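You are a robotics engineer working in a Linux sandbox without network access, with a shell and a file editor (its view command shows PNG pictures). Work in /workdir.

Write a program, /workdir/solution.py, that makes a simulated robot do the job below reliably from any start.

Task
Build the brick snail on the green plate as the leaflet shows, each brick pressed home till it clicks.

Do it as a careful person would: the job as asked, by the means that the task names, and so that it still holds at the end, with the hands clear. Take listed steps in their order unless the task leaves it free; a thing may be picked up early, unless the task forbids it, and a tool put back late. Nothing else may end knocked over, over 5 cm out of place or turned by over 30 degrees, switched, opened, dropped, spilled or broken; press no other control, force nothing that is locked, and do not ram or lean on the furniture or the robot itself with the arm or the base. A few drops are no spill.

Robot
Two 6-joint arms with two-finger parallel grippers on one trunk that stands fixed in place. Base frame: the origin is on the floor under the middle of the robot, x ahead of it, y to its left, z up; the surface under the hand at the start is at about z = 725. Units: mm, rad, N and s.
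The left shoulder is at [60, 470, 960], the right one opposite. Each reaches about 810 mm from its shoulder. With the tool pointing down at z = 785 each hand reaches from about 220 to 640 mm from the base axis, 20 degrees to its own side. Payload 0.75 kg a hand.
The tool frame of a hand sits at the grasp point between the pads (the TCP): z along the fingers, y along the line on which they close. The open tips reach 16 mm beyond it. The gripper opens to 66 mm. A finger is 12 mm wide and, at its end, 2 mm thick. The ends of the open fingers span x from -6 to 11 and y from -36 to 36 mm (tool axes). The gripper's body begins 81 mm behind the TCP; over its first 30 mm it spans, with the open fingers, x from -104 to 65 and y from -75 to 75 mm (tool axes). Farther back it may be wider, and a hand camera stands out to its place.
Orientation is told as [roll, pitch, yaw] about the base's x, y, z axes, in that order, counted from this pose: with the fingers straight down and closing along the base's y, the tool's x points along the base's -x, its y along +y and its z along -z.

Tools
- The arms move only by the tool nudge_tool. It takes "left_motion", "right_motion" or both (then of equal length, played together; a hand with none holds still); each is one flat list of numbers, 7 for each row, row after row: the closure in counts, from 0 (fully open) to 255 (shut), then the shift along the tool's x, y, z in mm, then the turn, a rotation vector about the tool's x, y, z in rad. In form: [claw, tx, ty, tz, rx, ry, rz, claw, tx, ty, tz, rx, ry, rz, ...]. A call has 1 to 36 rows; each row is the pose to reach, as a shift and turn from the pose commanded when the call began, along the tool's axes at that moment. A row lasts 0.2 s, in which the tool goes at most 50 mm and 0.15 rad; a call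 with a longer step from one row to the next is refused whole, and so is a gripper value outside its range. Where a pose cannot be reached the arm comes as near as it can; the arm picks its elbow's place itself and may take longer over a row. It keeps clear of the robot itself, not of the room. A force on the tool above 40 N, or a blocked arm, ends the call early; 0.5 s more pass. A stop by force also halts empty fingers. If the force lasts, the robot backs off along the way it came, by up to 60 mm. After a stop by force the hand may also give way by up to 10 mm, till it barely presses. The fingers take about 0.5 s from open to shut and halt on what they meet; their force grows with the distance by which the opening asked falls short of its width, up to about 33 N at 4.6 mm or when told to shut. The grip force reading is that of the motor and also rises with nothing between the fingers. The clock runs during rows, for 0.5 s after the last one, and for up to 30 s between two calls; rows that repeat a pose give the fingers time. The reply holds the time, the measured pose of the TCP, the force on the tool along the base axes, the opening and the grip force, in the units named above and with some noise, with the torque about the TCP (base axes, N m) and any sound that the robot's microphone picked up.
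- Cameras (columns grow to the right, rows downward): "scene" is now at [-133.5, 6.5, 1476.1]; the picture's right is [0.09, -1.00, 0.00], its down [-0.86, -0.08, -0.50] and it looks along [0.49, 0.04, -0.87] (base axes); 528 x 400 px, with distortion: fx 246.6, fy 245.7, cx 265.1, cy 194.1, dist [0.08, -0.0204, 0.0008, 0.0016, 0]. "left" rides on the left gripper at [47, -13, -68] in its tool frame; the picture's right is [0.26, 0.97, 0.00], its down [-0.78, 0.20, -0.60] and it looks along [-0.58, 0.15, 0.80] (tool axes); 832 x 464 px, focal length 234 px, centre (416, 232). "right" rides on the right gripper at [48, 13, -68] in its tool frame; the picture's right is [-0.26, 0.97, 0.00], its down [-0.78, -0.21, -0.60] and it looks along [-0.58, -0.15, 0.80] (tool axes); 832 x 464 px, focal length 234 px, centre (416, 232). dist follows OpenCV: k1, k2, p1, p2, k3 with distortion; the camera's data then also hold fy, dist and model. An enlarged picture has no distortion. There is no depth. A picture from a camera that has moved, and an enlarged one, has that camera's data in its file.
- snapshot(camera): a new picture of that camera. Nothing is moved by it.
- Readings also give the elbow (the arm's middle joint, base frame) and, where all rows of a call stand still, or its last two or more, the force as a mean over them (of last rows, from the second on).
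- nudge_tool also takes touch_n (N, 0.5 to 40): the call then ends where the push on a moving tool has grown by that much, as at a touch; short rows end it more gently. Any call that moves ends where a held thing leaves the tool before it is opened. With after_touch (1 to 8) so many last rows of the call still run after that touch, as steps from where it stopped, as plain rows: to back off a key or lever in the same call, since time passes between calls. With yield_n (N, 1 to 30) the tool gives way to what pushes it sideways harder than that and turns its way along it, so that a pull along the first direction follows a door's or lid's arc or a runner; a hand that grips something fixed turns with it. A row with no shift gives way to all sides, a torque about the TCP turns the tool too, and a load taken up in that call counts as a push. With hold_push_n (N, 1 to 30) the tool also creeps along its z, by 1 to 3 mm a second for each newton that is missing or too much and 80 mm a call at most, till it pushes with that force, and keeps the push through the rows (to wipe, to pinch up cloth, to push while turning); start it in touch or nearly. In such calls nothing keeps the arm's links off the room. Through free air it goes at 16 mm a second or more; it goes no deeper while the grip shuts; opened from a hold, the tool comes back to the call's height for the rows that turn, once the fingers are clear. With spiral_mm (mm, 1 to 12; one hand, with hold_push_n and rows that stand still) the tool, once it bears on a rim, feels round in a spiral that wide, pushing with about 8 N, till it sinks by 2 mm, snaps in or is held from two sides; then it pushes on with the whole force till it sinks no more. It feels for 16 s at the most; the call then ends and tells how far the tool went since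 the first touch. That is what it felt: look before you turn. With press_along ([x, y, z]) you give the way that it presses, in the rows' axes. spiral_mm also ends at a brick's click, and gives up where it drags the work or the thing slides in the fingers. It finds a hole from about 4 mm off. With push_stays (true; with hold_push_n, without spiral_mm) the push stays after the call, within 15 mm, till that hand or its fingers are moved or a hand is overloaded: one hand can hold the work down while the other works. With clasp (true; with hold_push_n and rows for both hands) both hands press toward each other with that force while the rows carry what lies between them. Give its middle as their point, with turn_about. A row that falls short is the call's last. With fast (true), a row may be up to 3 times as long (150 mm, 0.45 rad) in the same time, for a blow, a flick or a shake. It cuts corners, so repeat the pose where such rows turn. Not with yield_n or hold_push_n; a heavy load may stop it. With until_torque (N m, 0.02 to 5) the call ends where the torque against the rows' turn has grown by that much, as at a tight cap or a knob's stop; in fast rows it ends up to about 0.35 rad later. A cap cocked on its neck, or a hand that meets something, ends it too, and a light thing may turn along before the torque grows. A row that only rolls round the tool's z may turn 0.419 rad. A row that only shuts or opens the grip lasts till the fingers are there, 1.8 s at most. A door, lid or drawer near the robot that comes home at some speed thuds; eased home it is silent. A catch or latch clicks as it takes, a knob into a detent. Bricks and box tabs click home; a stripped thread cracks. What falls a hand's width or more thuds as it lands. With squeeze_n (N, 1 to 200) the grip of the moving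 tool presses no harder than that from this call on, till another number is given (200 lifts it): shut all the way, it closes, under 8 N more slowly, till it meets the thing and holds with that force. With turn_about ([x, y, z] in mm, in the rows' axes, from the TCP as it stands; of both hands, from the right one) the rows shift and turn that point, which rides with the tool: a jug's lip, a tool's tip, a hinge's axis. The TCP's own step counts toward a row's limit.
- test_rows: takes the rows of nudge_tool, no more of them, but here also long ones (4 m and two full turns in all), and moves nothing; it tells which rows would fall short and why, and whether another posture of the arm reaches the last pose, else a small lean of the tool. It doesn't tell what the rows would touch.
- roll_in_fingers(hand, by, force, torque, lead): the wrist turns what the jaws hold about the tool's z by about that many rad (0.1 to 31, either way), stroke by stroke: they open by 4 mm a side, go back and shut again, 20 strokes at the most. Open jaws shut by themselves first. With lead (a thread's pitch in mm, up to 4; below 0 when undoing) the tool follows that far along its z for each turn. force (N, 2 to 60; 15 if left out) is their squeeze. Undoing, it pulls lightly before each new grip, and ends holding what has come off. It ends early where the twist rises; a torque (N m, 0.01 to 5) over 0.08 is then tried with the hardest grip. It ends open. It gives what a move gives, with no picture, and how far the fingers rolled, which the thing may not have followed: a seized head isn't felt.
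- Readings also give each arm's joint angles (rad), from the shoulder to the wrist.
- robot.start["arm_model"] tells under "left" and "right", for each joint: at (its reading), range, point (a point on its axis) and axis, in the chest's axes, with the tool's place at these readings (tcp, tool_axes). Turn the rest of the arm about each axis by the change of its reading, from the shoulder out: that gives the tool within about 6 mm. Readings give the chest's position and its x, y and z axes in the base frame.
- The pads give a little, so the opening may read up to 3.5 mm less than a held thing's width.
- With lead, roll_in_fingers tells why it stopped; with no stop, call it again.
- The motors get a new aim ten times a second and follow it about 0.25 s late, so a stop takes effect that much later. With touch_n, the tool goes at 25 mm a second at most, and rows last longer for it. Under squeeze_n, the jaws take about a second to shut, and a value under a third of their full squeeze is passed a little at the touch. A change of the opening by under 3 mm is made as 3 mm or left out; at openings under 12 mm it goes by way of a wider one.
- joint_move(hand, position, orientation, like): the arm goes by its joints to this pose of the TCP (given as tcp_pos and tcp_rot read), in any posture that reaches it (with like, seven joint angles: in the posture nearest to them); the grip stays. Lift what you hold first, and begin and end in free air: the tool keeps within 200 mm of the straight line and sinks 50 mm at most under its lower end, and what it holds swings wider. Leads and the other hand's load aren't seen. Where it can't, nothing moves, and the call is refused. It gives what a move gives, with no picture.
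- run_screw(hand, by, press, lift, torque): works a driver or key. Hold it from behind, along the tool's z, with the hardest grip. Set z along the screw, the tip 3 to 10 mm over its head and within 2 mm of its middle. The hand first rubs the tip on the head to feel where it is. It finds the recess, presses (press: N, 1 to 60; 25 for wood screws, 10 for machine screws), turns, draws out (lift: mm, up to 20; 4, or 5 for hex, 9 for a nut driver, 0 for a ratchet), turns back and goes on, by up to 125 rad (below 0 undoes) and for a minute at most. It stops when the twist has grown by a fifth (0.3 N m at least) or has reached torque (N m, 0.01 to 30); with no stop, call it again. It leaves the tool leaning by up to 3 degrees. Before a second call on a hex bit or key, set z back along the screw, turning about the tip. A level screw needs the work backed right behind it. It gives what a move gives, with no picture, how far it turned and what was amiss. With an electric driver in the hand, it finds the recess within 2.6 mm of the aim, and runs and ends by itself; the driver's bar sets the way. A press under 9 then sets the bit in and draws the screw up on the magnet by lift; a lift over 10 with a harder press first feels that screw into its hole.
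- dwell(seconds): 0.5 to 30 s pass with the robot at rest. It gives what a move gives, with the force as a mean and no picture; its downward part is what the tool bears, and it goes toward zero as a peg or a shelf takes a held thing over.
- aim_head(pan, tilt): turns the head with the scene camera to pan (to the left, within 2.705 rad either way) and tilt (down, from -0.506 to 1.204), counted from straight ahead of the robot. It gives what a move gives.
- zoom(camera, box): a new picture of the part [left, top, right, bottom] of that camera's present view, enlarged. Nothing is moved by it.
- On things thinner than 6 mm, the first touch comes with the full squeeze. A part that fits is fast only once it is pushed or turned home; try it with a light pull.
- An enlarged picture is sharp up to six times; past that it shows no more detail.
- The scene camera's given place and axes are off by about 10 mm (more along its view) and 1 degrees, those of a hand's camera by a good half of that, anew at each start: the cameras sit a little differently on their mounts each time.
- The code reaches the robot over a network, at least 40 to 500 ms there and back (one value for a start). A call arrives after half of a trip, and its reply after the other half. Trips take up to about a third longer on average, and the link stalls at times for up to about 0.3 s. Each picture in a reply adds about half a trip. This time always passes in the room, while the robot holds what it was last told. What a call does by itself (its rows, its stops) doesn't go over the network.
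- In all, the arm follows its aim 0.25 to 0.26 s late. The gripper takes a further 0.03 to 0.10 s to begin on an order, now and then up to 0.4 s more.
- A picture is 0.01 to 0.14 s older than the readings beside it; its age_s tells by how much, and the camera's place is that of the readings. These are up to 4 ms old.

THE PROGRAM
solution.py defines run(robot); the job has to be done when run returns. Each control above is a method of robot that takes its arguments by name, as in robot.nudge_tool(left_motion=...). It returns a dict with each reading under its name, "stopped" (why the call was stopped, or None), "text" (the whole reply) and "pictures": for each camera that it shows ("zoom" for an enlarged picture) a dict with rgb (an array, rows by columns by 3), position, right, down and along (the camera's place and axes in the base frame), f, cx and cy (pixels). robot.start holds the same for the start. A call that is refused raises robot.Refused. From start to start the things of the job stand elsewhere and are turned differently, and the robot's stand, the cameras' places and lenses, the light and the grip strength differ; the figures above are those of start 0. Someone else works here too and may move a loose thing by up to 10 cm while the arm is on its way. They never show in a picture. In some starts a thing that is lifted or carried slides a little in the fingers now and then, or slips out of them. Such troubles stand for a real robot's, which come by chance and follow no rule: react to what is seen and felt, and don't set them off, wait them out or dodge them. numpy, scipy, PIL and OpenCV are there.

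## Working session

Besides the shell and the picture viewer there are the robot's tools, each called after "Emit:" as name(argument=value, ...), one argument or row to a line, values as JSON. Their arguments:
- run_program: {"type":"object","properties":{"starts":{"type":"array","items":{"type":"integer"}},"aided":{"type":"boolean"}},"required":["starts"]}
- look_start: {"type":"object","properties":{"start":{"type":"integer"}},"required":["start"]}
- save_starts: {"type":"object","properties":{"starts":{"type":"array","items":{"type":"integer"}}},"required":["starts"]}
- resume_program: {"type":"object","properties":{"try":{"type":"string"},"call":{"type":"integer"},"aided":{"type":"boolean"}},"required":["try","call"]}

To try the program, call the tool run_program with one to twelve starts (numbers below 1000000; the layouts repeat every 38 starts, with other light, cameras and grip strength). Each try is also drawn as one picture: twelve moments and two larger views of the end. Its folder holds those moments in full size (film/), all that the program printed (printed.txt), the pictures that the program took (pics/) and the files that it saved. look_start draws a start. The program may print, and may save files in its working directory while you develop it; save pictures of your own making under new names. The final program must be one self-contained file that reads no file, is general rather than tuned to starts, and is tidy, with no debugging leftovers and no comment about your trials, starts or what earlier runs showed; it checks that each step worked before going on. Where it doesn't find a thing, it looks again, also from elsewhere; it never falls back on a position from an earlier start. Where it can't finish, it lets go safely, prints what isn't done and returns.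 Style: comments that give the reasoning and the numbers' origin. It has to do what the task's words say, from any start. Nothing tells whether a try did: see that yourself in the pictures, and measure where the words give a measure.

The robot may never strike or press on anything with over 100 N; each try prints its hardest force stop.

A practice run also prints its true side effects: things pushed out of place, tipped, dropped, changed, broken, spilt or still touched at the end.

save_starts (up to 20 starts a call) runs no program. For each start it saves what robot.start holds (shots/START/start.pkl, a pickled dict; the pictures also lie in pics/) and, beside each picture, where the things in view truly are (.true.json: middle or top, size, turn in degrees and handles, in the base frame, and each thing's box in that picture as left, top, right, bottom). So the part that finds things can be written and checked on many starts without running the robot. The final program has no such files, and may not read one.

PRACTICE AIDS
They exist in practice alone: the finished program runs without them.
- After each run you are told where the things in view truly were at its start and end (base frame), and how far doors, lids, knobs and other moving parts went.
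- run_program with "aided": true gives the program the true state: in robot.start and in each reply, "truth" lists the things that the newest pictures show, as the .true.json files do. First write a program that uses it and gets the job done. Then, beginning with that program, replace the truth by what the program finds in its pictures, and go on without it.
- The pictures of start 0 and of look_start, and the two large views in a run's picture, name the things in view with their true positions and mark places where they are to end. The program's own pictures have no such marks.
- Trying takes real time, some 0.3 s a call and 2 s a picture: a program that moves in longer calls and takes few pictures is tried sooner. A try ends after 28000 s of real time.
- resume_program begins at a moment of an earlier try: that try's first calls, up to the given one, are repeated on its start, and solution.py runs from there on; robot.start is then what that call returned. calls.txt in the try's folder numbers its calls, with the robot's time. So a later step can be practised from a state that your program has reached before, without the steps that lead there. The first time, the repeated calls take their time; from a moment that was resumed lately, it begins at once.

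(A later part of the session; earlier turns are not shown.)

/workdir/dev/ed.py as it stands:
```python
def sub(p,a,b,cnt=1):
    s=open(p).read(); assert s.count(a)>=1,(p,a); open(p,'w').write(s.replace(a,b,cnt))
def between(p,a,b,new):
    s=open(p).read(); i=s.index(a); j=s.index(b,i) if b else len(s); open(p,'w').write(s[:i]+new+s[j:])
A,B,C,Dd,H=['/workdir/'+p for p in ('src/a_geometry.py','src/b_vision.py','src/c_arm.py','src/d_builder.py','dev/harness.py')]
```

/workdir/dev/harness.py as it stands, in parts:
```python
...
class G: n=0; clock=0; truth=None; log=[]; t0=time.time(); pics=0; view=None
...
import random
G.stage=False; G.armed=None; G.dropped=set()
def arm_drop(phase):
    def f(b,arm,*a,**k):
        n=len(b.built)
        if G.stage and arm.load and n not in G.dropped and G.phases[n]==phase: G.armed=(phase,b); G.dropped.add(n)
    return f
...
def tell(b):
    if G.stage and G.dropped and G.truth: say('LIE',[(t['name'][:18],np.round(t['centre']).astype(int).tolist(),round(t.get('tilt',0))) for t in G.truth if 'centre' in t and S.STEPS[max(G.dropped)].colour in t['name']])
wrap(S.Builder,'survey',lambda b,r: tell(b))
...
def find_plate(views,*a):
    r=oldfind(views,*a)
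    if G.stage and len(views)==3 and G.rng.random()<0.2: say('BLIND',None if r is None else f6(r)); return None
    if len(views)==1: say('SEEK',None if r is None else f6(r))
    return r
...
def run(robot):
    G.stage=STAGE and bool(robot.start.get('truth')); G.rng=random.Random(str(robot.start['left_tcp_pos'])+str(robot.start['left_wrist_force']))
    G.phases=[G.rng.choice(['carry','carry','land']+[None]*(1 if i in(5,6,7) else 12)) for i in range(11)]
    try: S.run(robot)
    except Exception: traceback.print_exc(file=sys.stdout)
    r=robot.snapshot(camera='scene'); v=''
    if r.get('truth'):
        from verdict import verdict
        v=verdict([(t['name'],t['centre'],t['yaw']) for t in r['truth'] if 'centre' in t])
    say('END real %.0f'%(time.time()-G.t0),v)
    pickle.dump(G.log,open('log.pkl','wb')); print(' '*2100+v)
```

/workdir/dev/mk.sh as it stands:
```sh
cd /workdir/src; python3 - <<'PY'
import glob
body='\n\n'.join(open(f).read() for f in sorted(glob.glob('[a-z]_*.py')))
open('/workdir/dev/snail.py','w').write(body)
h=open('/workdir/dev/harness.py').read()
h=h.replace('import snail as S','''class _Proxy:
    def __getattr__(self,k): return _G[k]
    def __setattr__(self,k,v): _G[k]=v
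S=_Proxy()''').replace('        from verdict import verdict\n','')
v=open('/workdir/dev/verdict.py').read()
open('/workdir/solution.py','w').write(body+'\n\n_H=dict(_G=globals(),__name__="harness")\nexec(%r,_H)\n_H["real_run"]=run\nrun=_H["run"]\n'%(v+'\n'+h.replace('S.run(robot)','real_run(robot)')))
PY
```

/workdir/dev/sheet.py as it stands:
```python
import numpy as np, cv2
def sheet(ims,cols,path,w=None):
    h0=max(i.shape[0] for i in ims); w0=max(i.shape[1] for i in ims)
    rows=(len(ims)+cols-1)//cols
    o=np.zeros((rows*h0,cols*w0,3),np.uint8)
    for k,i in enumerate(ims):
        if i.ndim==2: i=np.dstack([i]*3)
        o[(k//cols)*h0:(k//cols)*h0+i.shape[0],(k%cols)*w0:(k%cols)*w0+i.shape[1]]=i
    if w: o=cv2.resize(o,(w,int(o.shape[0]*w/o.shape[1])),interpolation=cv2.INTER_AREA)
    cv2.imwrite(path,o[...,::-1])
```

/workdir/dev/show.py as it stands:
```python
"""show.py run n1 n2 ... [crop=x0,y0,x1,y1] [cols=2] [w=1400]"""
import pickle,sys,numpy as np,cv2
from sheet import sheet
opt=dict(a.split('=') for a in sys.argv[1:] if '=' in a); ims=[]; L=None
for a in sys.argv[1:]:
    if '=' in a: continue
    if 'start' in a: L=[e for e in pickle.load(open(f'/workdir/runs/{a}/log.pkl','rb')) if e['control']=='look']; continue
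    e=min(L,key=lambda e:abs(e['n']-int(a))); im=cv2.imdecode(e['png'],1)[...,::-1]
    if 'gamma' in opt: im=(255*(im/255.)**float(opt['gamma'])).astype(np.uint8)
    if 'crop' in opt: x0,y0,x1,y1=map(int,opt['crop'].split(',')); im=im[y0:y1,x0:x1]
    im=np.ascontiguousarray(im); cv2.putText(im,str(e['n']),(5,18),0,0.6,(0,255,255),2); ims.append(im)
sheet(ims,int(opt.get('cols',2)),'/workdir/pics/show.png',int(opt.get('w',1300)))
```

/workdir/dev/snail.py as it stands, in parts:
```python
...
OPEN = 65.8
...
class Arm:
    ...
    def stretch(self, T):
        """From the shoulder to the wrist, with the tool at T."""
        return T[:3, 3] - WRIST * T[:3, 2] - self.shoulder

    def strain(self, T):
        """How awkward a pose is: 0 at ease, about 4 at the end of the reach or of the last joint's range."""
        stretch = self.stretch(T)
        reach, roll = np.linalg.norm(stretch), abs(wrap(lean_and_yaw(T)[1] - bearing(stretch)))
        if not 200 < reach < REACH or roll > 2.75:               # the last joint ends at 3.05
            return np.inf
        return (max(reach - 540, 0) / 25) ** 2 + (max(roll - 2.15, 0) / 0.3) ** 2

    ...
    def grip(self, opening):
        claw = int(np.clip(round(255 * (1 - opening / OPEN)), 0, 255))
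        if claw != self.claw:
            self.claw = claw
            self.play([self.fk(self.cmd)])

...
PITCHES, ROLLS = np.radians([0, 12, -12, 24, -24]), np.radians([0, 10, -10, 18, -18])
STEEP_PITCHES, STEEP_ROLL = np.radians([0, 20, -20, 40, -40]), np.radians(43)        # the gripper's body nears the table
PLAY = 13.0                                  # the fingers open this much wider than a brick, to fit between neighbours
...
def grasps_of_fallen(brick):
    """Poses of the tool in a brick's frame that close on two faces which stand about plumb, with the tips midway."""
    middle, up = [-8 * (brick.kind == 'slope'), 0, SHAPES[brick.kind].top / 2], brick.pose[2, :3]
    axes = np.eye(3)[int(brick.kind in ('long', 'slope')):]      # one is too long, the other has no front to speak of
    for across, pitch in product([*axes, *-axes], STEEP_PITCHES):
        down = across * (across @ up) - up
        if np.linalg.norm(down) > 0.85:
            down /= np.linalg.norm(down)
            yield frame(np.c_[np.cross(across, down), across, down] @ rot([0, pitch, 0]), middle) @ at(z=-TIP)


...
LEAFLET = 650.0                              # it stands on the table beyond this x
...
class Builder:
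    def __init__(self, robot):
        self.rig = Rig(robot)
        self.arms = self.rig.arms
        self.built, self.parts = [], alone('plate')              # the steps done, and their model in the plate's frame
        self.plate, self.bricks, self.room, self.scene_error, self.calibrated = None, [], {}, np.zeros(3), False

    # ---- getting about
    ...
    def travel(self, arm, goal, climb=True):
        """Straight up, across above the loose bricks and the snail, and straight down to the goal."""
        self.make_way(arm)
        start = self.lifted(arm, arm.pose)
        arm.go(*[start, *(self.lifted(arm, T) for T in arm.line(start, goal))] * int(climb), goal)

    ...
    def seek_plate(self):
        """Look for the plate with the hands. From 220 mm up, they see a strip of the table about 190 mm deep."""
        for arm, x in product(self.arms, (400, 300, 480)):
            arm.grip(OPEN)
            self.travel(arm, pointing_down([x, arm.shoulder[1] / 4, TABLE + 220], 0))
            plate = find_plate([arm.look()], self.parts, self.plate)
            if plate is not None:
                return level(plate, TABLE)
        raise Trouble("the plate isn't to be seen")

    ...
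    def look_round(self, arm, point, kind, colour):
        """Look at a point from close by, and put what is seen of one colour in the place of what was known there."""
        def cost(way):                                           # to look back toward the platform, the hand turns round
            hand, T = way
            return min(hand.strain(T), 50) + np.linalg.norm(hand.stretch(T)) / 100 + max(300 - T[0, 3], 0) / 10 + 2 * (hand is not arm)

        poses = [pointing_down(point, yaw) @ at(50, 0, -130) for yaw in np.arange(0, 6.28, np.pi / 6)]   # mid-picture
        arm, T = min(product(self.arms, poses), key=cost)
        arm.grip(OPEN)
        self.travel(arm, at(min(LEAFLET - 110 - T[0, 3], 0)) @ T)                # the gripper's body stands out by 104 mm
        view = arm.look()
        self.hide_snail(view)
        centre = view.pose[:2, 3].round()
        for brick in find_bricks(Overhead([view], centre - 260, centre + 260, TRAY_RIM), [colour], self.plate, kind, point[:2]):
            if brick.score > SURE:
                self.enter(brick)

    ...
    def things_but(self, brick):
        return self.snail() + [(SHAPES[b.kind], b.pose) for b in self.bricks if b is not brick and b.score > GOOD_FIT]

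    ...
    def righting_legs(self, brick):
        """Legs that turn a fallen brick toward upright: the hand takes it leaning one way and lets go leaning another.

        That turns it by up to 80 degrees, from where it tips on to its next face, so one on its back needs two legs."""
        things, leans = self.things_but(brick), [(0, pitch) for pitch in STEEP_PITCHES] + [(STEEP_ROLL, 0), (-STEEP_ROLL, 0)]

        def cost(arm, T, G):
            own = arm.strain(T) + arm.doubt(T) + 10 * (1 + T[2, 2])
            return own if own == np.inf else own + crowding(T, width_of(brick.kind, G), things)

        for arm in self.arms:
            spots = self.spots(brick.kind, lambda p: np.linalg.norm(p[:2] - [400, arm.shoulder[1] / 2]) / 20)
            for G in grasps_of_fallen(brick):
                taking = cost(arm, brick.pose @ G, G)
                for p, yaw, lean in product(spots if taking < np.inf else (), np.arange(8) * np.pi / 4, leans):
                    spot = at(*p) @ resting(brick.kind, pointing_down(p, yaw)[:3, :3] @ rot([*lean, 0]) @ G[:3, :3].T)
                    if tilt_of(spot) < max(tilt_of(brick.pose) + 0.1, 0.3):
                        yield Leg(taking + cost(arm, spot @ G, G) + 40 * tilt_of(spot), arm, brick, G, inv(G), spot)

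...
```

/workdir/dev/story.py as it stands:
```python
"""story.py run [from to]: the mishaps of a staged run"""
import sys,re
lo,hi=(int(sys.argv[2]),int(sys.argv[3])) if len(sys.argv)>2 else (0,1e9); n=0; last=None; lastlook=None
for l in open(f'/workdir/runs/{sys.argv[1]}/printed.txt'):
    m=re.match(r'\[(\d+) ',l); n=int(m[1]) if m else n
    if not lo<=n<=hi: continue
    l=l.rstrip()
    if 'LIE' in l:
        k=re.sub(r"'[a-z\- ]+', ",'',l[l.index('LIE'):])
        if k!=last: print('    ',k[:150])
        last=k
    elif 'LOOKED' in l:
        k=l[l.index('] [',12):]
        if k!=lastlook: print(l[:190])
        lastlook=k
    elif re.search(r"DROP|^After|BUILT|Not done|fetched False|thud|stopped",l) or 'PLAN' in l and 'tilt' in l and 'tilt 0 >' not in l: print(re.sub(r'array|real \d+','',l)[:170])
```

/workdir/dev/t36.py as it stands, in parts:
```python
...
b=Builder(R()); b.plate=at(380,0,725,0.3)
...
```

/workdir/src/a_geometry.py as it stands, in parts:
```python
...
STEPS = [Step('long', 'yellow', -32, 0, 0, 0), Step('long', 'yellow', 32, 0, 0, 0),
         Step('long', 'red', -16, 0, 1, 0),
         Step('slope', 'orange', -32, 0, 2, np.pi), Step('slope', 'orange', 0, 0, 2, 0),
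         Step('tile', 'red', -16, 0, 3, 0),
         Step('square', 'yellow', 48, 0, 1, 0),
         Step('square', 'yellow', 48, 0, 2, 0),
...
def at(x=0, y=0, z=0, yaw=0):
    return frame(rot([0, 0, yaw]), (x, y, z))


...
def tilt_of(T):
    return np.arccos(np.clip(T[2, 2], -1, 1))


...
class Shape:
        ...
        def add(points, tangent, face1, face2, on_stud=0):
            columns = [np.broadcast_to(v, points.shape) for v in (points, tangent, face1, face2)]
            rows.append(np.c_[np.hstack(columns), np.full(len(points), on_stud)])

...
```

View /workdir/pics/show.png

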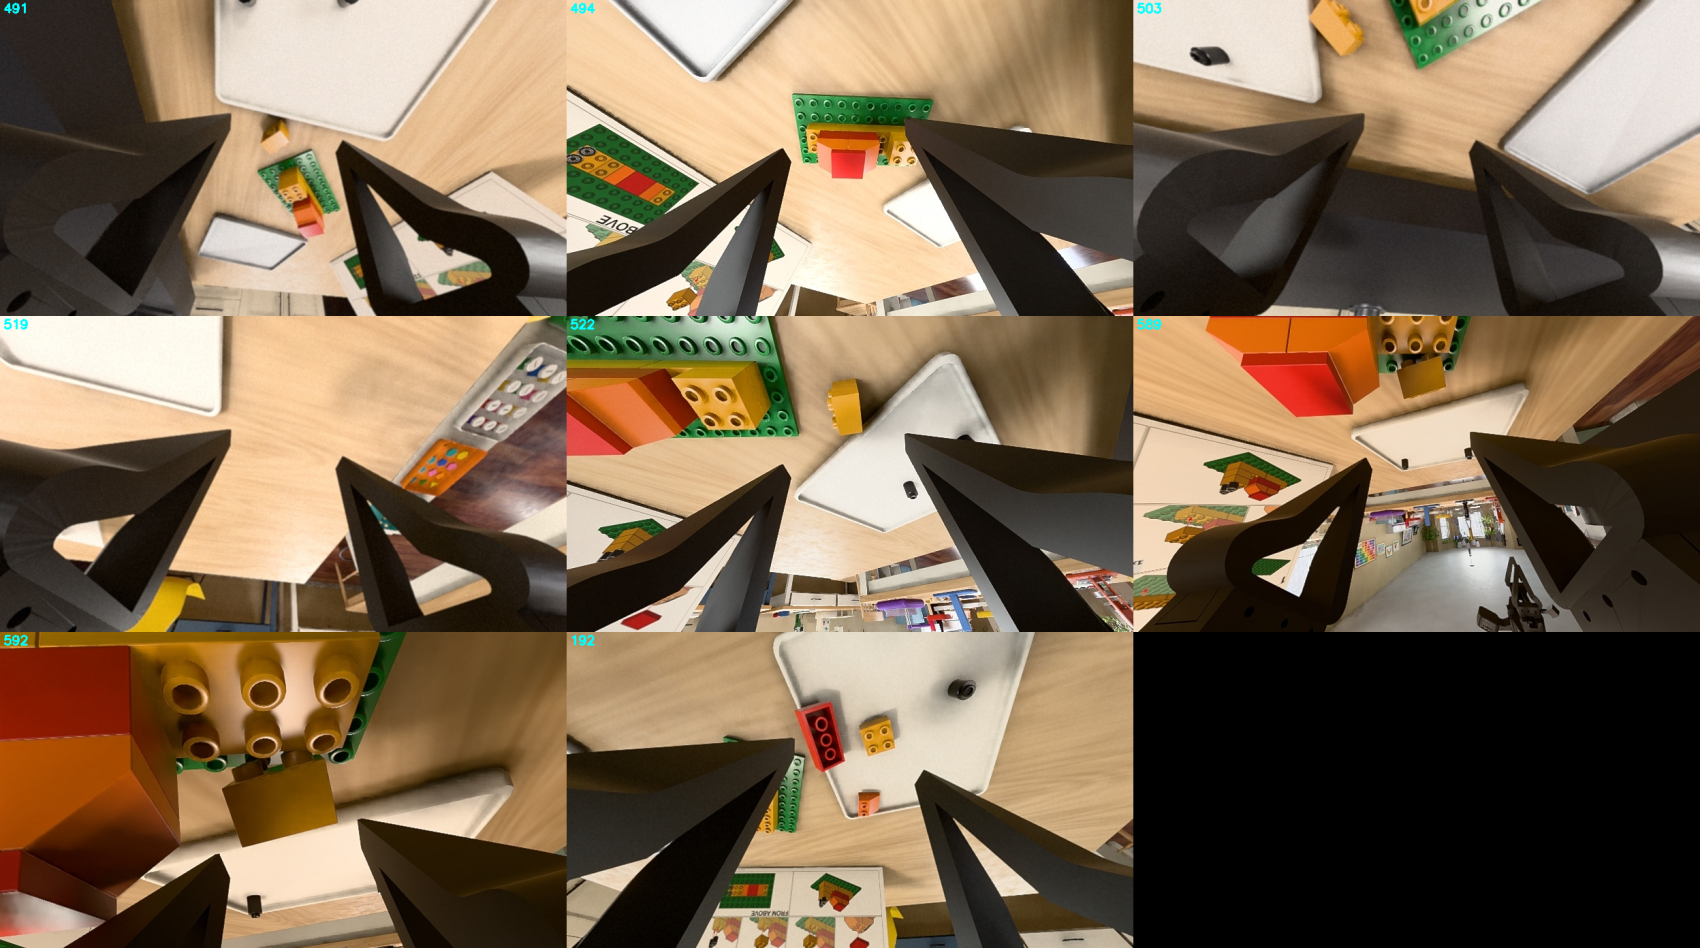

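```bash
cd /workdir/dev && python3 - <<'E'
from ed import *
sub(Dd,"        if np.linalg.norm(down) > 0.85:","        if np.linalg.norm(down) > 0.7:")
sub(Dd,"STEEP_PITCHES, STEEP_ROLL = np.radians([0, 20, -20, 40, -40]), np.radians(43)        # the gripper's body nears the table",
"STEEP_PITCHES, STEEPEST = np.radians([0, 20, -20, 40, -40]), np.radians(46)          # the gripper's body nears the table")
sub(Dd,'''        That turns it by up to 80 degrees, from where it tips on to its next face, so one on its back needs two legs."""
        things, leans = self.things_but(brick), [(0, pitch) for pitch in STEEP_PITCHES] + [(STEEP_ROLL, 0), (-STEEP_ROLL, 0)]
''','''        That turns it by up to 86 degrees, from where it tips on to its next face, so one on its back needs two legs.
        A tile stays on its edge only if it is let go within 8 degrees of that."""
        things, most = self.things_but(brick), 1.7 if brick.kind == 'tile' else np.pi
        leans = [(0, pitch) for pitch in (*STEEP_PITCHES, STEEPEST, -STEEPEST)] + [(STEEPEST, 0), (-STEEPEST, 0)]
''')
sub(Dd,"if tilt_of(spot) < max(tilt_of(brick.pose) + 0.1, 0.3):","if tilt_of(spot) < np.clip(tilt_of(brick.pose) + 0.1, 0.3, most):")
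sub(Dd,'''        """Look at a point from close by, and put what is seen of one colour in the place of what was known there."""
        def cost(way):                                           # to look back toward the platform, the hand turns round
            hand, T = way
            return min(hand.strain(T), 50) + np.linalg.norm(hand.stretch(T)) / 100 + max(300 - T[0, 3], 0) / 10 + 2 * (hand is not arm)
''','''        """Look at a point from close by, and put what is seen of one colour in the place of what was known there.

        Glare can hide a brick from one side, so a further look at the same point comes from another."""
        def cost(way):                                           # to look back toward the platform, the hand turns round
            hand, T = way
            again = sum(np.linalg.norm(T[:3, 3] - p) < 60 and T[:3, 0] @ x > 0.6 for p, x in self.outlooks[-20:])
            return (min(hand.strain(T), 50) + np.linalg.norm(hand.stretch(T)) / 100 + max(300 - T[0, 3], 0) / 10
                    + 2 * (hand is not arm) + 5 * again)
''')
sub(Dd,'''        arm.grip(OPEN)
        self.travel(arm, at(min(LEAFLET''','''        self.outlooks.append((T[:3, 3], T[:3, 0]))
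        arm.grip(OPEN)
        self.travel(arm, at(min(LEAFLET''')
sub(Dd,"        self.plate, self.bricks, self.room, self.scene_error, self.calibrated = None, [], {}, np.zeros(3), False\n",
"        self.plate, self.bricks, self.room, self.outlooks = None, [], {}, []\n        self.scene_error, self.calibrated = np.zeros(3), False\n")
sub(H,"G.rng.random()<0.2","G.rng.random()<0.0")
sub(H,"G.phases=[G.rng.choice(['carry','carry','land']+[None]*(1 if i in(5,6,7) else 12)) for i in range(11)]","G.phases=['land' if i==5 else G.rng.choice(['carry','carry','land']+[None]*(3 if i in(6,7) else 22)) for i in range(11)]")
sub(H,"G.armed=(phase,b); G.dropped.add(n)","G.armed=(phase,b); G.tiles+=n==5; G.dropped.add(n if n!=5 or G.tiles>=3 else 4)")
sub(H,"G.stage=False;","G.tiles=0; G.stage=False;")
sub(H,"S.STEPS[max(G.dropped)].colour","S.STEPS[min(len(b.built),9)].colour")
E
sh mk.sh; python3 names.py; python3 t36.py 2>&1 | tail -12 | cut -c1-180
```

```text
undefined side in top
longest line 149 lines 1680
long 22 -> 0 left cost 3.9 [(array([12., 18.]), 57), (array([ 0., -0.]), 0)] [395. 240. 725.] 0.4s
long 22 -> 0 right cost 0.7 [(array([12., 18.]), 57), (array([ 0., -0.]), 0)] [ 395. -240.  725.] 0.3s
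slope 90 -> 44 left cost 33.8 [(array([-0., -0.]), -123), (array([46., -0.]), 0)] [395. 233. 736.] 1.0s
slope 90 -> 44 right cost 33.8 [(array([-0., -0.]), 57), (array([-46.,  -0.]), 0)] [ 395. -233.  736.] 0.8s
slope 90 -> 10 left cost 12.1 [(array([ 34., -22.]), 57), (array([ 0., 40.]), 0)] [397. 240. 728.] 0.9s
slope 90 -> 10 right cost 12.1 [(array([ 34., -22.]), 57), (array([ 0., 40.]), 0)] [ 397. -240.  728.] 1.0s
tile 180 -> 94 left cost 79.3 [(array([-34.,  22.]), 57), (array([  0., -46.]), 0)] [392. 240. 741.] 0.4s
tile 180 -> 94 right cost 79.3 [(array([-22., -34.]), 147), (array([  0., -46.]), 0)] [ 392. -240.  741.] 0.7s
round 90 -> 30 left cost 26.2 [(array([11., 17.]), -33), (array([  0., -40.]), 0)] [390. 240. 729.] 0.8s
round 90 -> 10 right cost 12.3 [(array([22., 34.]), 147), (array([ 0., 40.]), 0)] [ 397. -240.  726.] 1.5s
square 180 -> 94 left cost 72.5 [(array([-34.,  22.]), 57), (array([  0., -46.]), 0)] [385. 240. 742.] 1.1s
square 180 -> 94 right cost 72.5 [(array([-22., -34.]), 147), (array([  0., -46.]), 0)] [ 385. -240.  742.] 1.7s
```

Emit:
run_program(
  starts=[16,17,18,19,78,81],
  aided=true,
)

```text
start 16: the program ran to its end; ended at 1672 s after 1020 calls; force stops 0; side effects: none; picture: runs/021_start16/film.png
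truly, at the start (base frame, mm): green base plate middle [432.0, 72.0, 730.0], turned -123.0 degrees; yellow two-by-four brick middle [302.0, -144.0, 742.0], turned -83.0 degrees; yellow two-by-four brick middle [469.0, 367.0, 742.0], turned 128.0 degrees; red two-by-four brick middle [474.0, 460.0, 737.0], turned 64.0 degrees; orange two-by-two sloped brick middle [365.0, -189.0, 742.0], turned -86.0 degrees; orange two-by-two sloped brick middle [420.0, 231.0, 742.0], turned 179.0 degrees; red two-by-two building tile middle [362.0, -122.0, 733.0], turned -84.0 degrees; yellow two-by-two brick middle [389.0, 282.0, 742.0], turned 94.0 degrees; yellow two-by-two brick middle [307.0, -224.0, 742.0], turned 94.0 degrees; black round brick middle [320.0, 467.0, 737.0], turned -128.0 degrees; black round brick middle [405.0, 361.0, 742.0], turned -107.0 degrees; grey brick tray middle [375.0, -161.0, 732.0], turned -86.0 degrees; white brick tray middle [400.0, 315.0, 732.0], turned -90.0 degrees; brick snail leaflet middle [717.0, -17.0, 858.0], turned -96.0 degrees
truly, at the end (base frame, mm): green base plate middle [427.0, 76.0, 730.0], turned -123.0 degrees; yellow two-by-four brick middle [445.0, 103.0, 743.0], turned -123.0 degrees; yellow two-by-four brick middle [410.0, 49.0, 743.0], turned -123.0 degrees; red two-by-four brick middle [419.0, 62.0, 762.0], turned 57.0 degrees; orange two-by-two sloped brick middle [427.0, 76.0, 781.0], turned 57.0 degrees; orange two-by-two sloped brick middle [410.0, 49.0, 781.0], turned -123.0 degrees; red two-by-two building tile middle [345.0, 146.0, 728.0], turned -33.0 degrees; yellow two-by-two brick middle [400.0, 283.0, 742.0], turned 93.0 degrees; yellow two-by-two brick middle [307.0, -227.0, 742.0], turned 94.0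 degrees; black round brick middle [320.0, 467.0, 737.0], turned -128.0 degrees; black round brick middle [413.0, 365.0, 742.0], turned -107.0 degrees; white brick tray middle [411.0, 321.0, 732.0], turned -91.0 degrees; grey brick tray middle [376.0, -164.0, 732.0], turned -86.0 degrees
s: the brick has left the fingers
Not done: red tile, yellow square, yellow square, black round, black round
[1019 1672s] END real 2873 WRONG [('red two-by-two', -16, 0), ('yellow two-by-two', 48, 0), ('yellow two-by-two', 48, 0), ('black', 56, -8), ('black', 56, 8)]
                                                                                                                                                                                                                                                                                                                                                                                                                                                                                                                                                                                                                                                                                                                                                                                                                                                                                                                                                                                                                                                                                                                                                                                                                                                                                                                                                                                                                                                                                                                                                                                                                                                                                                                                                                                                                                                                                                                   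                                                                                                                                                                                                                                                                 WRONG [('red two-by-two', -16, 0), ('yellow two-by-two', 48, 0), ('yellow two-by-two', 48, 0), ('black', 56, -8), ('black', 56, 8)]

start 17: the program ran to its end; ended at 1210 s after 804 calls; force stops 0; side effects: none; picture: runs/021_start17/film.png
truly, at the start (base frame, mm): green base plate middle [305.0, -28.0, 730.0], turned 20.0 degrees; yellow two-by-four brick middle [313.0, -250.0, 742.0], turned -79.0 degrees; yellow two-by-four brick middle [383.0, 392.0, 737.0], turned 151.0 degrees; red two-by-four brick middle [420.0, 292.0, 742.0], turned -175.0 degrees; orange two-by-two sloped brick middle [379.0, -291.0, 742.0], turned -82.0 degrees; orange two-by-two sloped brick middle [547.0, 217.0, 737.0], turned 102.0 degrees; red two-by-two building tile middle [372.0, -224.0, 733.0], turned -81.0 degrees; yellow two-by-two brick middle [389.0, 182.0, 742.0], turned 94.0 degrees; yellow two-by-two brick middle [323.0, -330.0, 742.0], turned 98.0 degrees; black round brick middle [368.0, 252.0, 742.0], turned 94.0 degrees; black round brick middle [493.0, 200.0, 742.0], turned -146.0 degrees; grey brick tray middle [388.0, -262.0, 732.0], turned -82.0 degrees; white brick tray middle [400.0, 215.0, 732.0], turned -90.0 degrees; brick snail leaflet middle [743.0, -54.0, 858.0], turned -85.0 degrees
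truly, at the end (base frame, mm): green base plate middle [314.0, -13.0, 730.0], turned 20.0 degrees; yellow two-by-four brick middle [284.0, -24.0, 743.0], turned 20.0 degrees; yellow two-by-four brick middle [344.0, -2.0, 743.0], turned 20.0 degrees; red two-by-four brick middle [329.0, -7.0, 762.0], turned 20.0 degrees; orange two-by-two sloped brick middle [344.0, -2.0, 782.0], turned 20.0 degrees; orange two-by-two sloped brick middle [210.0, -105.0, 737.0], turned -105.0 degrees; red two-by-two building tile middle [372.0, -224.0, 733.0], turned -81.0 degrees; yellow two-by-two brick middle [388.0, 176.0, 742.0], turned 94.0 degrees; yellow two-by-two brick middle [323.0, -330.0, 742.0], turned 98.0 degrees; grey brick tray middle [388.0, -262.0, 732.0], turned -82.0 degrees; white brick tray middle [400.0, 210.0, 732.0], turned -90.0 degrees
e slope, red tile, yellow square, yellow square, black round, black round
[803 1187s] END real 2094 WRONG [('orange', 0, 0), ('red two-by-two', -16, 0), ('yellow two-by-two', 48, 0), ('yellow two-by-two', 48, 0), ('black', 56, -8), ('black', 56, 8)]
                                                                                                                                                                                                                                                                                                                                                                                                                                                                                                                                                                                                                                                                                                                                                                                                                                                                                                                                                                                                                                                                                                                                                                                                                                                                                                                                       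                                                                                                                                                                                                                                                                                                                                                                                                                                                                                                                                                                                                                                                                                                                                                                                                                                             WRONG [('orange', 0, 0), ('red two-by-two', -16, 0), ('yellow two-by-two', 48, 0), ('yellow two-by-two', 48, 0), ('black', 56, -8), ('black', 56, 8)]

start 18: the program ran to its end; ended at 293 s after 162 calls; force stops 0; side effects: snail is still touched; picture: runs/021_start18/film.png
truly, at the start (base frame, mm): green base plate middle [376.0, -79.0, 730.0], turned -142.0 degrees; yellow two-by-four brick middle [325.0, -290.0, 742.0], turned -86.0 degrees; yellow two-by-four brick middle [393.0, 214.0, 742.0], turned -87.0 degrees; red two-by-four brick middle [454.0, 229.0, 742.0], turned 69.0 degrees; orange two-by-two sloped brick middle [386.0, -339.0, 742.0], turned -89.0 degrees; orange two-by-two sloped brick middle [448.0, 141.0, 742.0], turned -6.0 degrees; red two-by-two building tile middle [387.0, -272.0, 733.0], turned -88.0 degrees; yellow two-by-two brick middle [389.0, 132.0, 742.0], turned 94.0 degrees; yellow two-by-two brick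 middle [326.0, -371.0, 742.0], turned 91.0 degrees; black round brick middle [276.0, 256.0, 737.0], turned -30.0 degrees; black round brick middle [339.0, 344.0, 737.0], turned -154.0 degrees; grey brick tray middle [398.0, -312.0, 732.0], turned -89.0 degrees; white brick tray middle [400.0, 165.0, 732.0], turned -90.0 degrees; brick snail leaflet middle [712.0, -79.0, 858.0], turned -85.0 degrees
truly, at the end (base frame, mm): green base plate middle [274.0, -468.0, 983.0], turned -177.0 degrees; yellow two-by-four brick middle [304.0, -467.0, 1001.0], turned -177.0 degrees; yellow two-by-four brick middle [393.0, 214.0, 742.0], turned -87.0 degrees; red two-by-four brick middle [454.0, 229.0, 742.0], turned 69.0 degrees; orange two-by-two sloped brick middle [386.0, -339.0, 742.0], turned -89.0 degrees; orange two-by-two sloped brick middle [448.0, 141.0, 742.0], turned -6.0 degrees; red two-by-two building tile middle [387.0, -272.0, 733.0], turned -88.0 degrees; yellow two-by-two brick middle [389.0, 132.0, 742.0], turned 94.0 degrees; yellow two-by-two brick middle [326.0, -371.0, 742.0], turned 91.0 degrees; black round brick middle [276.0, 256.0, 737.0], turned -30.0 degrees; black round brick middle [339.0, 344.0, 737.0], turned -154.0 degrees; grey brick tray middle [398.0, -312.0, 732.0], turned -89.0 degrees; white brick tray middle [400.0, 165.0, 732.0], turned -90.0 degrees
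nge', 0, 0), ('red two-by-two', -16, 0), ('yellow two-by-two', 48, 0), ('yellow two-by-two', 48, 0), ('black', 56, -8), ('black', 56, 8)]
                                                                                                                                                                                                                                                                                                                                                                                                                                                                                                                                                                                                                                                                                                                                                                                                                                                                                                                                                                                                                                                                                                                                                                                                                                                                                                                                                                                                                                                                                                                                                                                                                                                                                                                                                                                                                                                                                                                                                                                                                                                                                                                                                                                    WRONG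 [('yellow two-by-four', -32, 0), ('yellow two-by-four', 32, 0), ('red two-by-four', -16, 0), ('orange', -32, 0), ('orange', 0, 0), ('red two-by-two', -16, 0), ('yellow two-by-two', 48, 0), ('yellow two-by-two', 48, 0), ('black', 56, -8), ('black', 56, 8)]

start 19: the program ran to its end; ended at 775 s after 469 calls; force stops 0; side effects: none; picture: runs/021_start19/film.png
truly, at the start (base frame, mm): green base plate middle [389.0, 26.0, 730.0], turned -132.0 degrees; yellow two-by-four brick middle [336.0, -174.0, 742.0], turned -109.0 degrees; yellow two-by-four brick middle [325.0, 332.0, 742.0], turned 169.0 degrees; red two-by-four brick middle [418.0, 420.0, 737.0], turned -30.0 degrees; orange two-by-two sloped brick middle [373.0, -242.0, 742.0], turned -112.0 degrees; orange two-by-two sloped brick middle [618.0, 312.0, 737.0], turned -58.0 degrees; red two-by-two building tile middle [400.0, -181.0, 733.0], turned -111.0 degrees; yellow two-by-two brick middle [389.0, 232.0, 742.0], turned 94.0 degrees; yellow two-by-two brick middle [305.0, -249.0, 742.0], turned 68.0 degrees; black round brick middle [448.0, 292.0, 742.0], turned -117.0 degrees; black round brick middle [430.0, 252.0, 742.0], turned 48.0 degrees; grey brick tray middle [394.0, -222.0, 732.0], turned -112.0 degrees; white brick tray middle [400.0, 265.0, 732.0], turned -90.0 degrees
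truly, at the end (base frame, mm): green base plate middle [393.0, 30.0, 730.0], turned -133.0 degrees; yellow two-by-four brick middle [372.0, 6.0, 743.0], turned -133.0 degrees; yellow two-by-four brick middle [415.0, 53.0, 743.0], turned 47.0 degrees; red two-by-four brick middle [404.0, 41.0, 762.0], turned -133.0 degrees; orange two-by-two sloped brick middle [362.0, -7.0, 761.0], turned 49.0 degrees; orange two-by-two sloped brick middle [415.0, 53.0, 782.0], turned 47.0 degrees; red two-by-two building tile middle [400.0, -181.0, 733.0], turned -111.0 degrees; yellow two-by-two brick middle [389.0, 232.0, 742.0], turned 94.0 degrees; yellow two-by-two brick middle [305.0, -248.0, 742.0], turned 68.0 degrees; white brick tray middle [400.0, 265.0, 732.0], turned -90.0 degrees; grey brick tray middle [394.0, -222.0, 732.0], turned -112.0 degrees
ge slope, red tile, yellow square, yellow square, black round, black round
[468 774s] END real 1302 WRONG [('orange', 0, 0), ('red two-by-two', -16, 0), ('yellow two-by-two', 48, 0), ('yellow two-by-two', 48, 0), ('black', 56, -8), ('black', 56, 8)]
                                                                                                                                                                                                                                                                                                                                                                                                                                                                                                                                                                                                                                                                                                                                                                                                                                                                                                                                                                                                                                                                                                                                                                                                                                                                                                                                      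                                                                                                                                                                                                                                                                                                                                                                                                                                                                                                                                                                                                                                                                                                                                                                                                                                              WRONG [('orange', 0, 0), ('red two-by-two', -16, 0), ('yellow two-by-two', 48, 0), ('yellow two-by-two', 48, 0), ('black', 56, -8), ('black', 56, 8)]

start 78: the program ran to its end; ended at 1254 s after 917 calls; force stops 0; side effects: none; picture: runs/021_start78/film.png
truly, at the start (base frame, mm): green base plate middle [446.0, 74.0, 730.0], turned 174.0 degrees; yellow two-by-four brick middle [326.0, -139.0, 742.0], turned -86.0 degrees; yellow two-by-four brick middle [417.0, 460.0, 737.0], turned 6.0 degrees; red two-by-four brick middle [316.0, 448.0, 737.0], turned 177.0 degrees; orange two-by-two sloped brick middle [386.0, -188.0, 742.0], turned -89.0 degrees; orange two-by-two sloped brick middle [547.0, 365.0, 737.0], turned 43.0 degrees; red two-by-two building tile middle [388.0, -121.0, 733.0], turned -88.0 degrees; yellow two-by-two brick middle [384.0, 264.0, 742.0], turned 92.0 degrees; yellow two-by-two brick middle [326.0,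 -219.0, 742.0], turned 91.0 degrees; black round brick middle [478.0, 436.0, 737.0], turned 91.0 degrees; black round brick middle [314.0, 312.0, 742.0], turned -76.0 degrees; white brick tray middle [397.0, 296.0, 732.0], turned -92.0 degrees; grey brick tray middle [398.0, -160.0, 732.0], turned -89.0 degrees
truly, at the end (base frame, mm): green base plate middle [445.0, 76.0, 730.0], turned 175.0 degrees; yellow two-by-four brick middle [413.0, 79.0, 743.0], turned -5.0 degrees; yellow two-by-four brick middle [477.0, 73.0, 743.0], turned -5.0 degrees; red two-by-four brick middle [461.0, 74.0, 762.0], turned 175.0 degrees; orange two-by-two sloped brick middle [445.0, 76.0, 782.0], turned 175.0 degrees; orange two-by-two sloped brick middle [477.0, 73.0, 782.0], turned -5.0 degrees; red two-by-two building tile middle [281.0, -8.0, 728.0], turned -91.0 degrees; yellow two-by-two brick middle [385.0, 267.0, 742.0], turned 92.0 degrees; yellow two-by-two brick middle [325.0, -216.0, 742.0], turned 90.0 degrees; black round brick middle [478.0, 436.0, 737.0], turned 91.0 degrees; black round brick middle [315.0, 315.0, 742.0], turned -76.0 degrees; white brick tray middle [399.0, 299.0, 732.0], turned -92.0 degrees; grey brick tray middle [395.0, -156.0, 732.0], turned -90.0 degrees
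ricks: it doesn't get to the plate
Not done: red tile, yellow square, yellow square, black round, black round
[916 1253s] END real 2168 WRONG [('red two-by-two', -16, 0), ('yellow two-by-two', 48, 0), ('yellow two-by-two', 48, 0), ('black', 56, -8), ('black', 56, 8)]
                                                                                                                                                                                                                                                                                                                                                                                                                                                                                                                                                                                                                                                                                                                                                                                                                                                                                                                                                                                                                                                                                                                                                                                                                                                                                                                                                                                                                                                                                                                                                                                                                                                                                                                                                                                                                                                                                                                                                                                                                                                                                                                                                                                    WRONG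 [('red two-by-two', -16, 0), ('yellow two-by-two', 48, 0), ('yellow two-by-two', 48, 0), ('black', 56, -8), ('black', 56, 8)]

start 81: the program ran to its end; ended at 987 s after 882 calls; force stops 3, the hardest at 43 N; side effects: none; picture: runs/021_start81/film.png
truly, at the start (base frame, mm): green base plate middle [429.0, -43.0, 730.0], turned -15.0 degrees; yellow two-by-four brick middle [293.0, -219.0, 742.0], turned -101.0 degrees; yellow two-by-four brick middle [392.0, 272.0, 742.0], turned -88.0 degrees; red two-by-four brick middle [322.0, 394.0, 737.0], turned 49.0 degrees; orange two-by-two sloped brick middle [338.0, -282.0, 742.0], turned -105.0 degrees; orange two-by-two sloped brick middle [543.0, 184.0, 737.0], turned 77.0 degrees; red two-by-two building tile middle [357.0, -218.0, 733.0], turned -103.0 degrees; yellow two-by-two brick middle [387.0, 191.0, 742.0], turned 93.0 degrees; yellow two-by-two brick middle [272.0, -297.0, 742.0], turned 75.0 degrees; black round brick middle [344.0, 237.0, 742.0], turned -88.0 degrees; black round brick middle [425.0, 372.0, 737.0], turned -99.0 degrees; grey brick tray middle [357.0, -259.0, 732.0], turned -105.0 degrees; white brick tray middle [398.0, 223.0, 732.0], turned -91.0 degrees
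truly, at the end (base frame, mm): 
7  0.  12.7]
[871 971s]   sight 0.85 0.72 REL [ 1.58 -0.28 14.66 -2.12 -0.68 -0.18] F -4.0 plate [425.2 -25.2 725.4  -0.5   1.2 156.8] H [ 3.7  0.1 12.7]
[871 971s]   CAUGHT False
After 5 bricks: the brick has slid too far up the fingers
Not done: red tile, yellow square, yellow square, black round, black round
[873 975s]   feel 0.95 tile [-0.1  0.1  0.   0.1  0.   0.1]
[881 987s] END real 2005
```

```bash
cd /workdir && grep -v "slant\|SURVEY\|LIE" runs/021_start18/printed.txt | cut -c1-165 | sed -n '8,62p'
```

```text
[36 64s]   fetched True 30.6 0.83 [-0.5  0.  -0.1  0.1  0.3 -0. ]
[38 66s]   sight 0.83 0.95 REL [80.17 -0.72 44.12  0.55 -0.36 -0.12] F 1.0 plate [ 376.1  -75.8  724.9    0.1    0.1 -141.8] H [-0.5 -0.  25.1]
[41 70s]   sight 0.86 0.78 REL [  4.67 -10.05  24.81   0.35  -0.14   0.16] F 1.4 plate [ 376.   -76.4  724.8    0.3    0.2 -141.9] H [-0.5 -0.  25.1]
[43 71s]   sight 0.86 0.78 REL [-1.25 -2.51 15.54  0.09  0.76  0.34] F 1.7 plate [ 376.2  -76.6  724.8    0.2    0.1 -141.8] H [-0.5 -0.  25.1]
[45 73s]   sight 0.86 0.78 REL [ 1.27 -1.36 10.33  0.06  0.59  0.34] F 1.0 plate [ 376.3  -76.5  724.5    0.3    0.2 -141.9] H [-0.5 -0.1 25.1]
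[47 74s]   sight 0.87 0.78 REL [ 0.94 -0.59  8.82  0.07  0.75  0.32] F 2.2 plate [ 376.1  -76.4  725.     0.4    0.3 -141.9] H [-0.5 -0.  25.1]
[49 75s]   sight 0.87 0.79 REL [2.09 1.34 4.26 0.05 0.34 0.29] F 2.1 plate [ 376.   -76.4  725.     0.4    0.2 -141.9] H [-0.5 -0.  25.1]
[51 76s]   sight 0.86 0.79 REL [ 2.06  1.32  4.44 -0.01  0.71  0.35] F 3.9 plate [ 378.   -73.9  724.8    0.3    0.1 -141.9] H [-0.5 -0.1 25.1]
[53 77s]   sight 0.85 0.79 REL [2.04 1.3  4.37 0.02 0.57 0.34] F 3.8 plate [ 378.8  -73.2  724.8    0.4    0.2 -141.9] H [-0.5 -0.1 25.1]
[53 77s]   LANDED False
[54 77s]   sight 0.85 0.79 REL [2.03 1.32 4.4  0.   0.61 0.35] F 3.8 plate [ 378.7  -73.2  724.8    0.4    0.2 -141.9] H [-0.5 -0.1 25.1]
[56 78s]   sight 0.87 0.77 REL [ 0.99  0.29 12.56  0.04  0.58  0.41] F -4.6 plate [ 379.   -73.1  724.9    0.3    0.1 -141.9] H [-0.5 -0.  25.1]
[56 78s]   CAUGHT False
[59 81s]   sight 0.85 0.80 REL [-9.94  4.96 25.57  0.07  0.45  0.21] F 2.8 plate [ 378.9  -72.9  724.6    0.3    0.2 -142. ] H [-0.5 -0.1 25.1]
[61 82s]   sight 0.84 0.80 REL [-1.91  3.74 12.32  0.09  0.14  0.16] F 1.2 plate [ 379.   -73.   724.8    0.3    0.1 -141.9] H [-0.5 -0.  25.1]
[63 84s]   sight 0.85 0.78 REL [-1.42  0.93 11.47  0.07  0.3   0.18] F 1.9 plate [ 379.   -73.2  724.5    0.2    0.1 -141.9] H [-0.5 -0.1 25.1]
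[65 85s]   sight 0.86 0.77 REL [-0.56  0.48  7.24  0.09  0.16  0.16] F 2.3 plate [ 378.6  -72.9  724.8    0.2    0.1 -141.9] H [-0.5 -0.1 25.1]
[67 86s]   sight 0.86 0.77 REL [-1.78 -0.05  7.    0.04  0.48  0.17] F 2.1 plate [ 378.8  -73.   725.     0.2    0.1 -141.9] H [-0.5 -0.  25.1]
[69 87s]   sight 0.86 0.79 REL [-0.05 -0.13  3.66  0.1   0.34  0.22] F 2.9 plate [ 379.3  -73.   724.8    0.4    0.2 -142. ] H [-0.5 -0.  25.1]
[71 89s]      push 7 [ 0.06  0.21  2.75 -0.01  0.42  0.06] 12.9 30.6
[72 89s]   sight 0.85 0.80 REL [-0.07 -0.09  2.91  0.1   0.49  0.09] F 12.9 plate [ 379.3  -73.2  724.7    0.4    0.2 -141.9] H [-0.5 -0.  25.1]
[72 89s]   LANDED True
[73 90s]      push 20 [-0.04  0.11  2.76  0.02  0.39  0.  ] 14.4 30.6
[74 91s]      push 26 [-0.02  0.01  2.37  0.01  0.22  0.07] 21.5 30.6
[75 92s]      push 31 [ 2.57  0.11 -5.28  0.08 -0.24  0.06] 23.9 31.5
[76 93s]      push 35 [ 6.31  0.59 -9.61  0.13 -0.87  0.05] 29.8 30.9
[77 94s]      push 12 [ 6.35  0.81 -9.41  0.13 -0.87  0.05] 18.4 30.9
[78 95s]      push 6 [ 6.61  0.9  -9.3   0.13 -0.99  0.06] 12.2 30.9
[79 96s]      push 3 [ 8.05  1.07 -8.67  0.24 -1.39  0.01] 0.6 30.9
After 0 bricks: the held brick can't be made out
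[83 104s] TRUTH at trouble [('left', array([ 297.,  469., 1003.]), 66.0), ('right', array([399., -59., 781.]), 34.0)]
[94 130s] SEEK None
[96 133s] SEEK None
[98 138s] SEEK None
[101 144s] SEEK [ 628.3 -298.5  730.1   -5.7   -1.1  -94.4]
[101 144s] RESUME Step(kind='long', colour='yellow', x=-32, y=0, layer=0, turn=0)
After 0 bricks: the hand's camera doesn't find the plate
[103 154s] TRUTH at trouble [('left', array([ 300.,  472., 1006.]), 66.0), ('right', array([ 628., -268.,  804.]), 34.7)]
[111 171s] SEEK None
[113 173s] SEEK None
[115 177s] SEEK None
[118 184s] SEEK [ 602.2 -288.8  727.4   -1.9   -6.   -86.7]
[118 184s] RESUME Step(kind='long', colour='yellow', x=-32, y=0, layer=0, turn=0)
After 0 bricks: the hand's camera doesn't find the plate
[120 196s] TRUTH at trouble [('left', array([ 302.,  469., 1004.]), 66.0), ('right', array([ 600., -245.,  807.]), 34.7)]
[128 212s] SEEK None
[130 214s] SEEK None
[132 218s] SEEK None
[135 224s] SEEK None
[137 230s] SEEK None
[139 236s] SEEK [ 690.3 -253.7  730.9   -6.6    6.8   -1.7]
[139 236s] RESUME Step(kind='long', colour='yellow', x=-32, y=0, layer=0, turn=0)
After 0 bricks: the hand's camera doesn't find the plate
[141 245s] TRUTH at trouble [('left', array([ 300.,  468., 1005.]), 66.0), ('right', array([ 610., -253.,  805.]), 34.7)]
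[149 261s] SEEK None
```

```bash
cd /workdir && for s in 81 19 17; do echo "--- $s"; python3 dev/story.py 021_start$s | cut -c1-150 | grep -v "BUILT [1-3]" | tail -17; done
```

```text
--- 81
After 5 bricks: the brick has left the fingers
     LIE [([442, -60, 762], 0), ([338, -3, 728], 180)]
[506 588s]   fetched False 44.6 0.87
[512 596s] PLAN tile red left cost 80.1 at [323.   4. 729.] lean [-38.  13.] yaw 72 spot (([425., 273., 746.]), 'tilt 179 > 94', ([-46.,   0.])) 
After 5 bricks: the hand doesn't get to the brick
     LIE [([448, -57, 762], 0), ([338, -3, 728], 180)]
[541 649s]   fetched False 44.6 0.92
[547 655s] PLAN tile red right cost 80.6 at [328.   7. 730.] lean [-12. -38.] yaw -18 spot (([ 395., -237.,  746.]), 'tilt 180 > 94', ([-46.,   0.])) 
[576 691s] LOOKED [ 395. -237.  730.] [('tir', 401, -239, 743, 0.75, 'tilt 90'), ('tir', 701, 58, 727, 0.36, 'tilt 0')]
     LIE [([450, -46, 762], 0), ([402, -250, 746], 90)]
[579 691s] PLAN tile red right cost 11.9 at [ 401. -239.  743.] lean [40. -0.] yaw -90 spot (([ 350., -271.,  733.]), 'tilt 90 > 10', ([40., -0.])) 
[621 756s] DROP land tile [430. -39. 860.] row 2 of 3
After 5 bricks: the brick has left the fingers
     LIE [([450, -46, 762], 0), ([434, -113, 731], 171)]
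[867 970s] TEXT ['stopped in row 2 (right hand): the force on the tool passed its limit at 40 N (the readings are from after the stop); the commanded 
After 5 bricks: the brick has slid too far up the fingers
Not done: red tile, yellow square, yellow square, black round, black round
--- 19
[222 242s] BUILT 4 home 4
[262 300s] DROP land slope [379.  16. 828.] row 3 of 4
After 4 bricks: the brick has left the fingers
     LIE [([362, -7, 761], 140), ([415, 53, 782], 0)]
[290 357s] LOOKED [388. -17. 730.] [('slo', 388, -17, 727, 0.26, 'tilt 0')]
After 4 bricks: none is to be had
[340 462s] LOOKED [388. -17. 730.] [('slo', 388, -17, 727, 0.25, 'tilt 0')]
After 4 bricks: none is to be had
[389 585s] LOOKED [388. -17. 730.] [('slo', 388, -17, 727, 0.26, 'tilt 0')]
After 4 bricks: none is to be had
[438 692s] LOOKED [388. -17. 730.] [('slo', 388, -17, 728, 0.27, 'tilt 0')]
After 4 bricks: none is to be had
Not done: orange slope, red tile, yellow square, yellow square, black round, black round
--- 17
     LIE [([477, -414, 757], 90), ([335, -17, 743], 0), ([389, 182, 742], 0), ([323, -330, 742], 0)]
[202 360s] PLAN long yellow right cost 11.5 at [ 474. -410.  754.] lean [40. -0.] yaw 89 spot (([470., -92., 730.]), 'tilt 90 > 10', ([40., -0.])) 
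After 2 bricks: the held brick can't be made out
     LIE [([427, 392, 737], 0), ([372, -224, 733], 0)]
[484 756s] BUILT 4 home 4
[498 782s] DROP land slope [309. -24. 824.] row 2 of 3
After 4 bricks: the brick has left the fingers
     LIE [([344, -2, 782], 0), ([210, -105, 737], 0)]
[523 858s] LOOKED [317. -17. 730.] [('slo', 210, -106, 724, 0.78, 'tilt 0')]
After 4 bricks: none is to be had
[604 944s] LOOKED [316. -17. 730.] []
After 4 bricks: none is to be had
[659 1088s] LOOKED [ 230. -200.  730.] [('slo', 206, -106, 725, 0.76, 'tilt 0')]
After 4 bricks: none is to be had
[741 1179s] LOOKED [317. -17. 730.] [('slo', 203, -107, 725, 0.78, 'tilt 0')]
After 4 bricks: none is to be had
Not done: orange slope, red tile, yellow square, yellow square, black round, black round
```

```bash
cd /workdir && sed -n '76,86p' runs/021_start18/calls.txt | cut -c1-150; cat > solution.py <<'E'
def run(robot):
    print(list(robot.start))
    def go(w, z=0, n=1):
        c = round(255 * (1 - w / 65.8))
        r = robot.nudge_tool(right_motion=[v for i in range(1, n + 1) for v in (c, 0, 0, -z * i / n, 0, 0, 0)])
        print(w, z, r['right_gripper_width'], r['right_finger_force'], r['right_tcp_pos'], r['right_wrist_force'], [l for l in r['text'].splitlines() if l.startswith('heard')])
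    for w in (46, 33, 0, 33, 0, 32.3, 46, 32.6):
        go(w)
    go(32.6, 20, 4)
    go(46)
E
cd dev; python3 show.py 021_start18 72 80 81 cols=3 w=1700
```

```text
76 92.9 s nudge_tool
77 93.9 s nudge_tool
78 94.9 s nudge_tool
79 95.9 s nudge_tool
80 96.0 s zoom
81 96.2 s zoom
82 103.2 s nudge_tool
83 104.4 s nudge_tool
84 110.0 s nudge_tool
85 111.2 s nudge_tool
86 116.8 s nudge_tool
```

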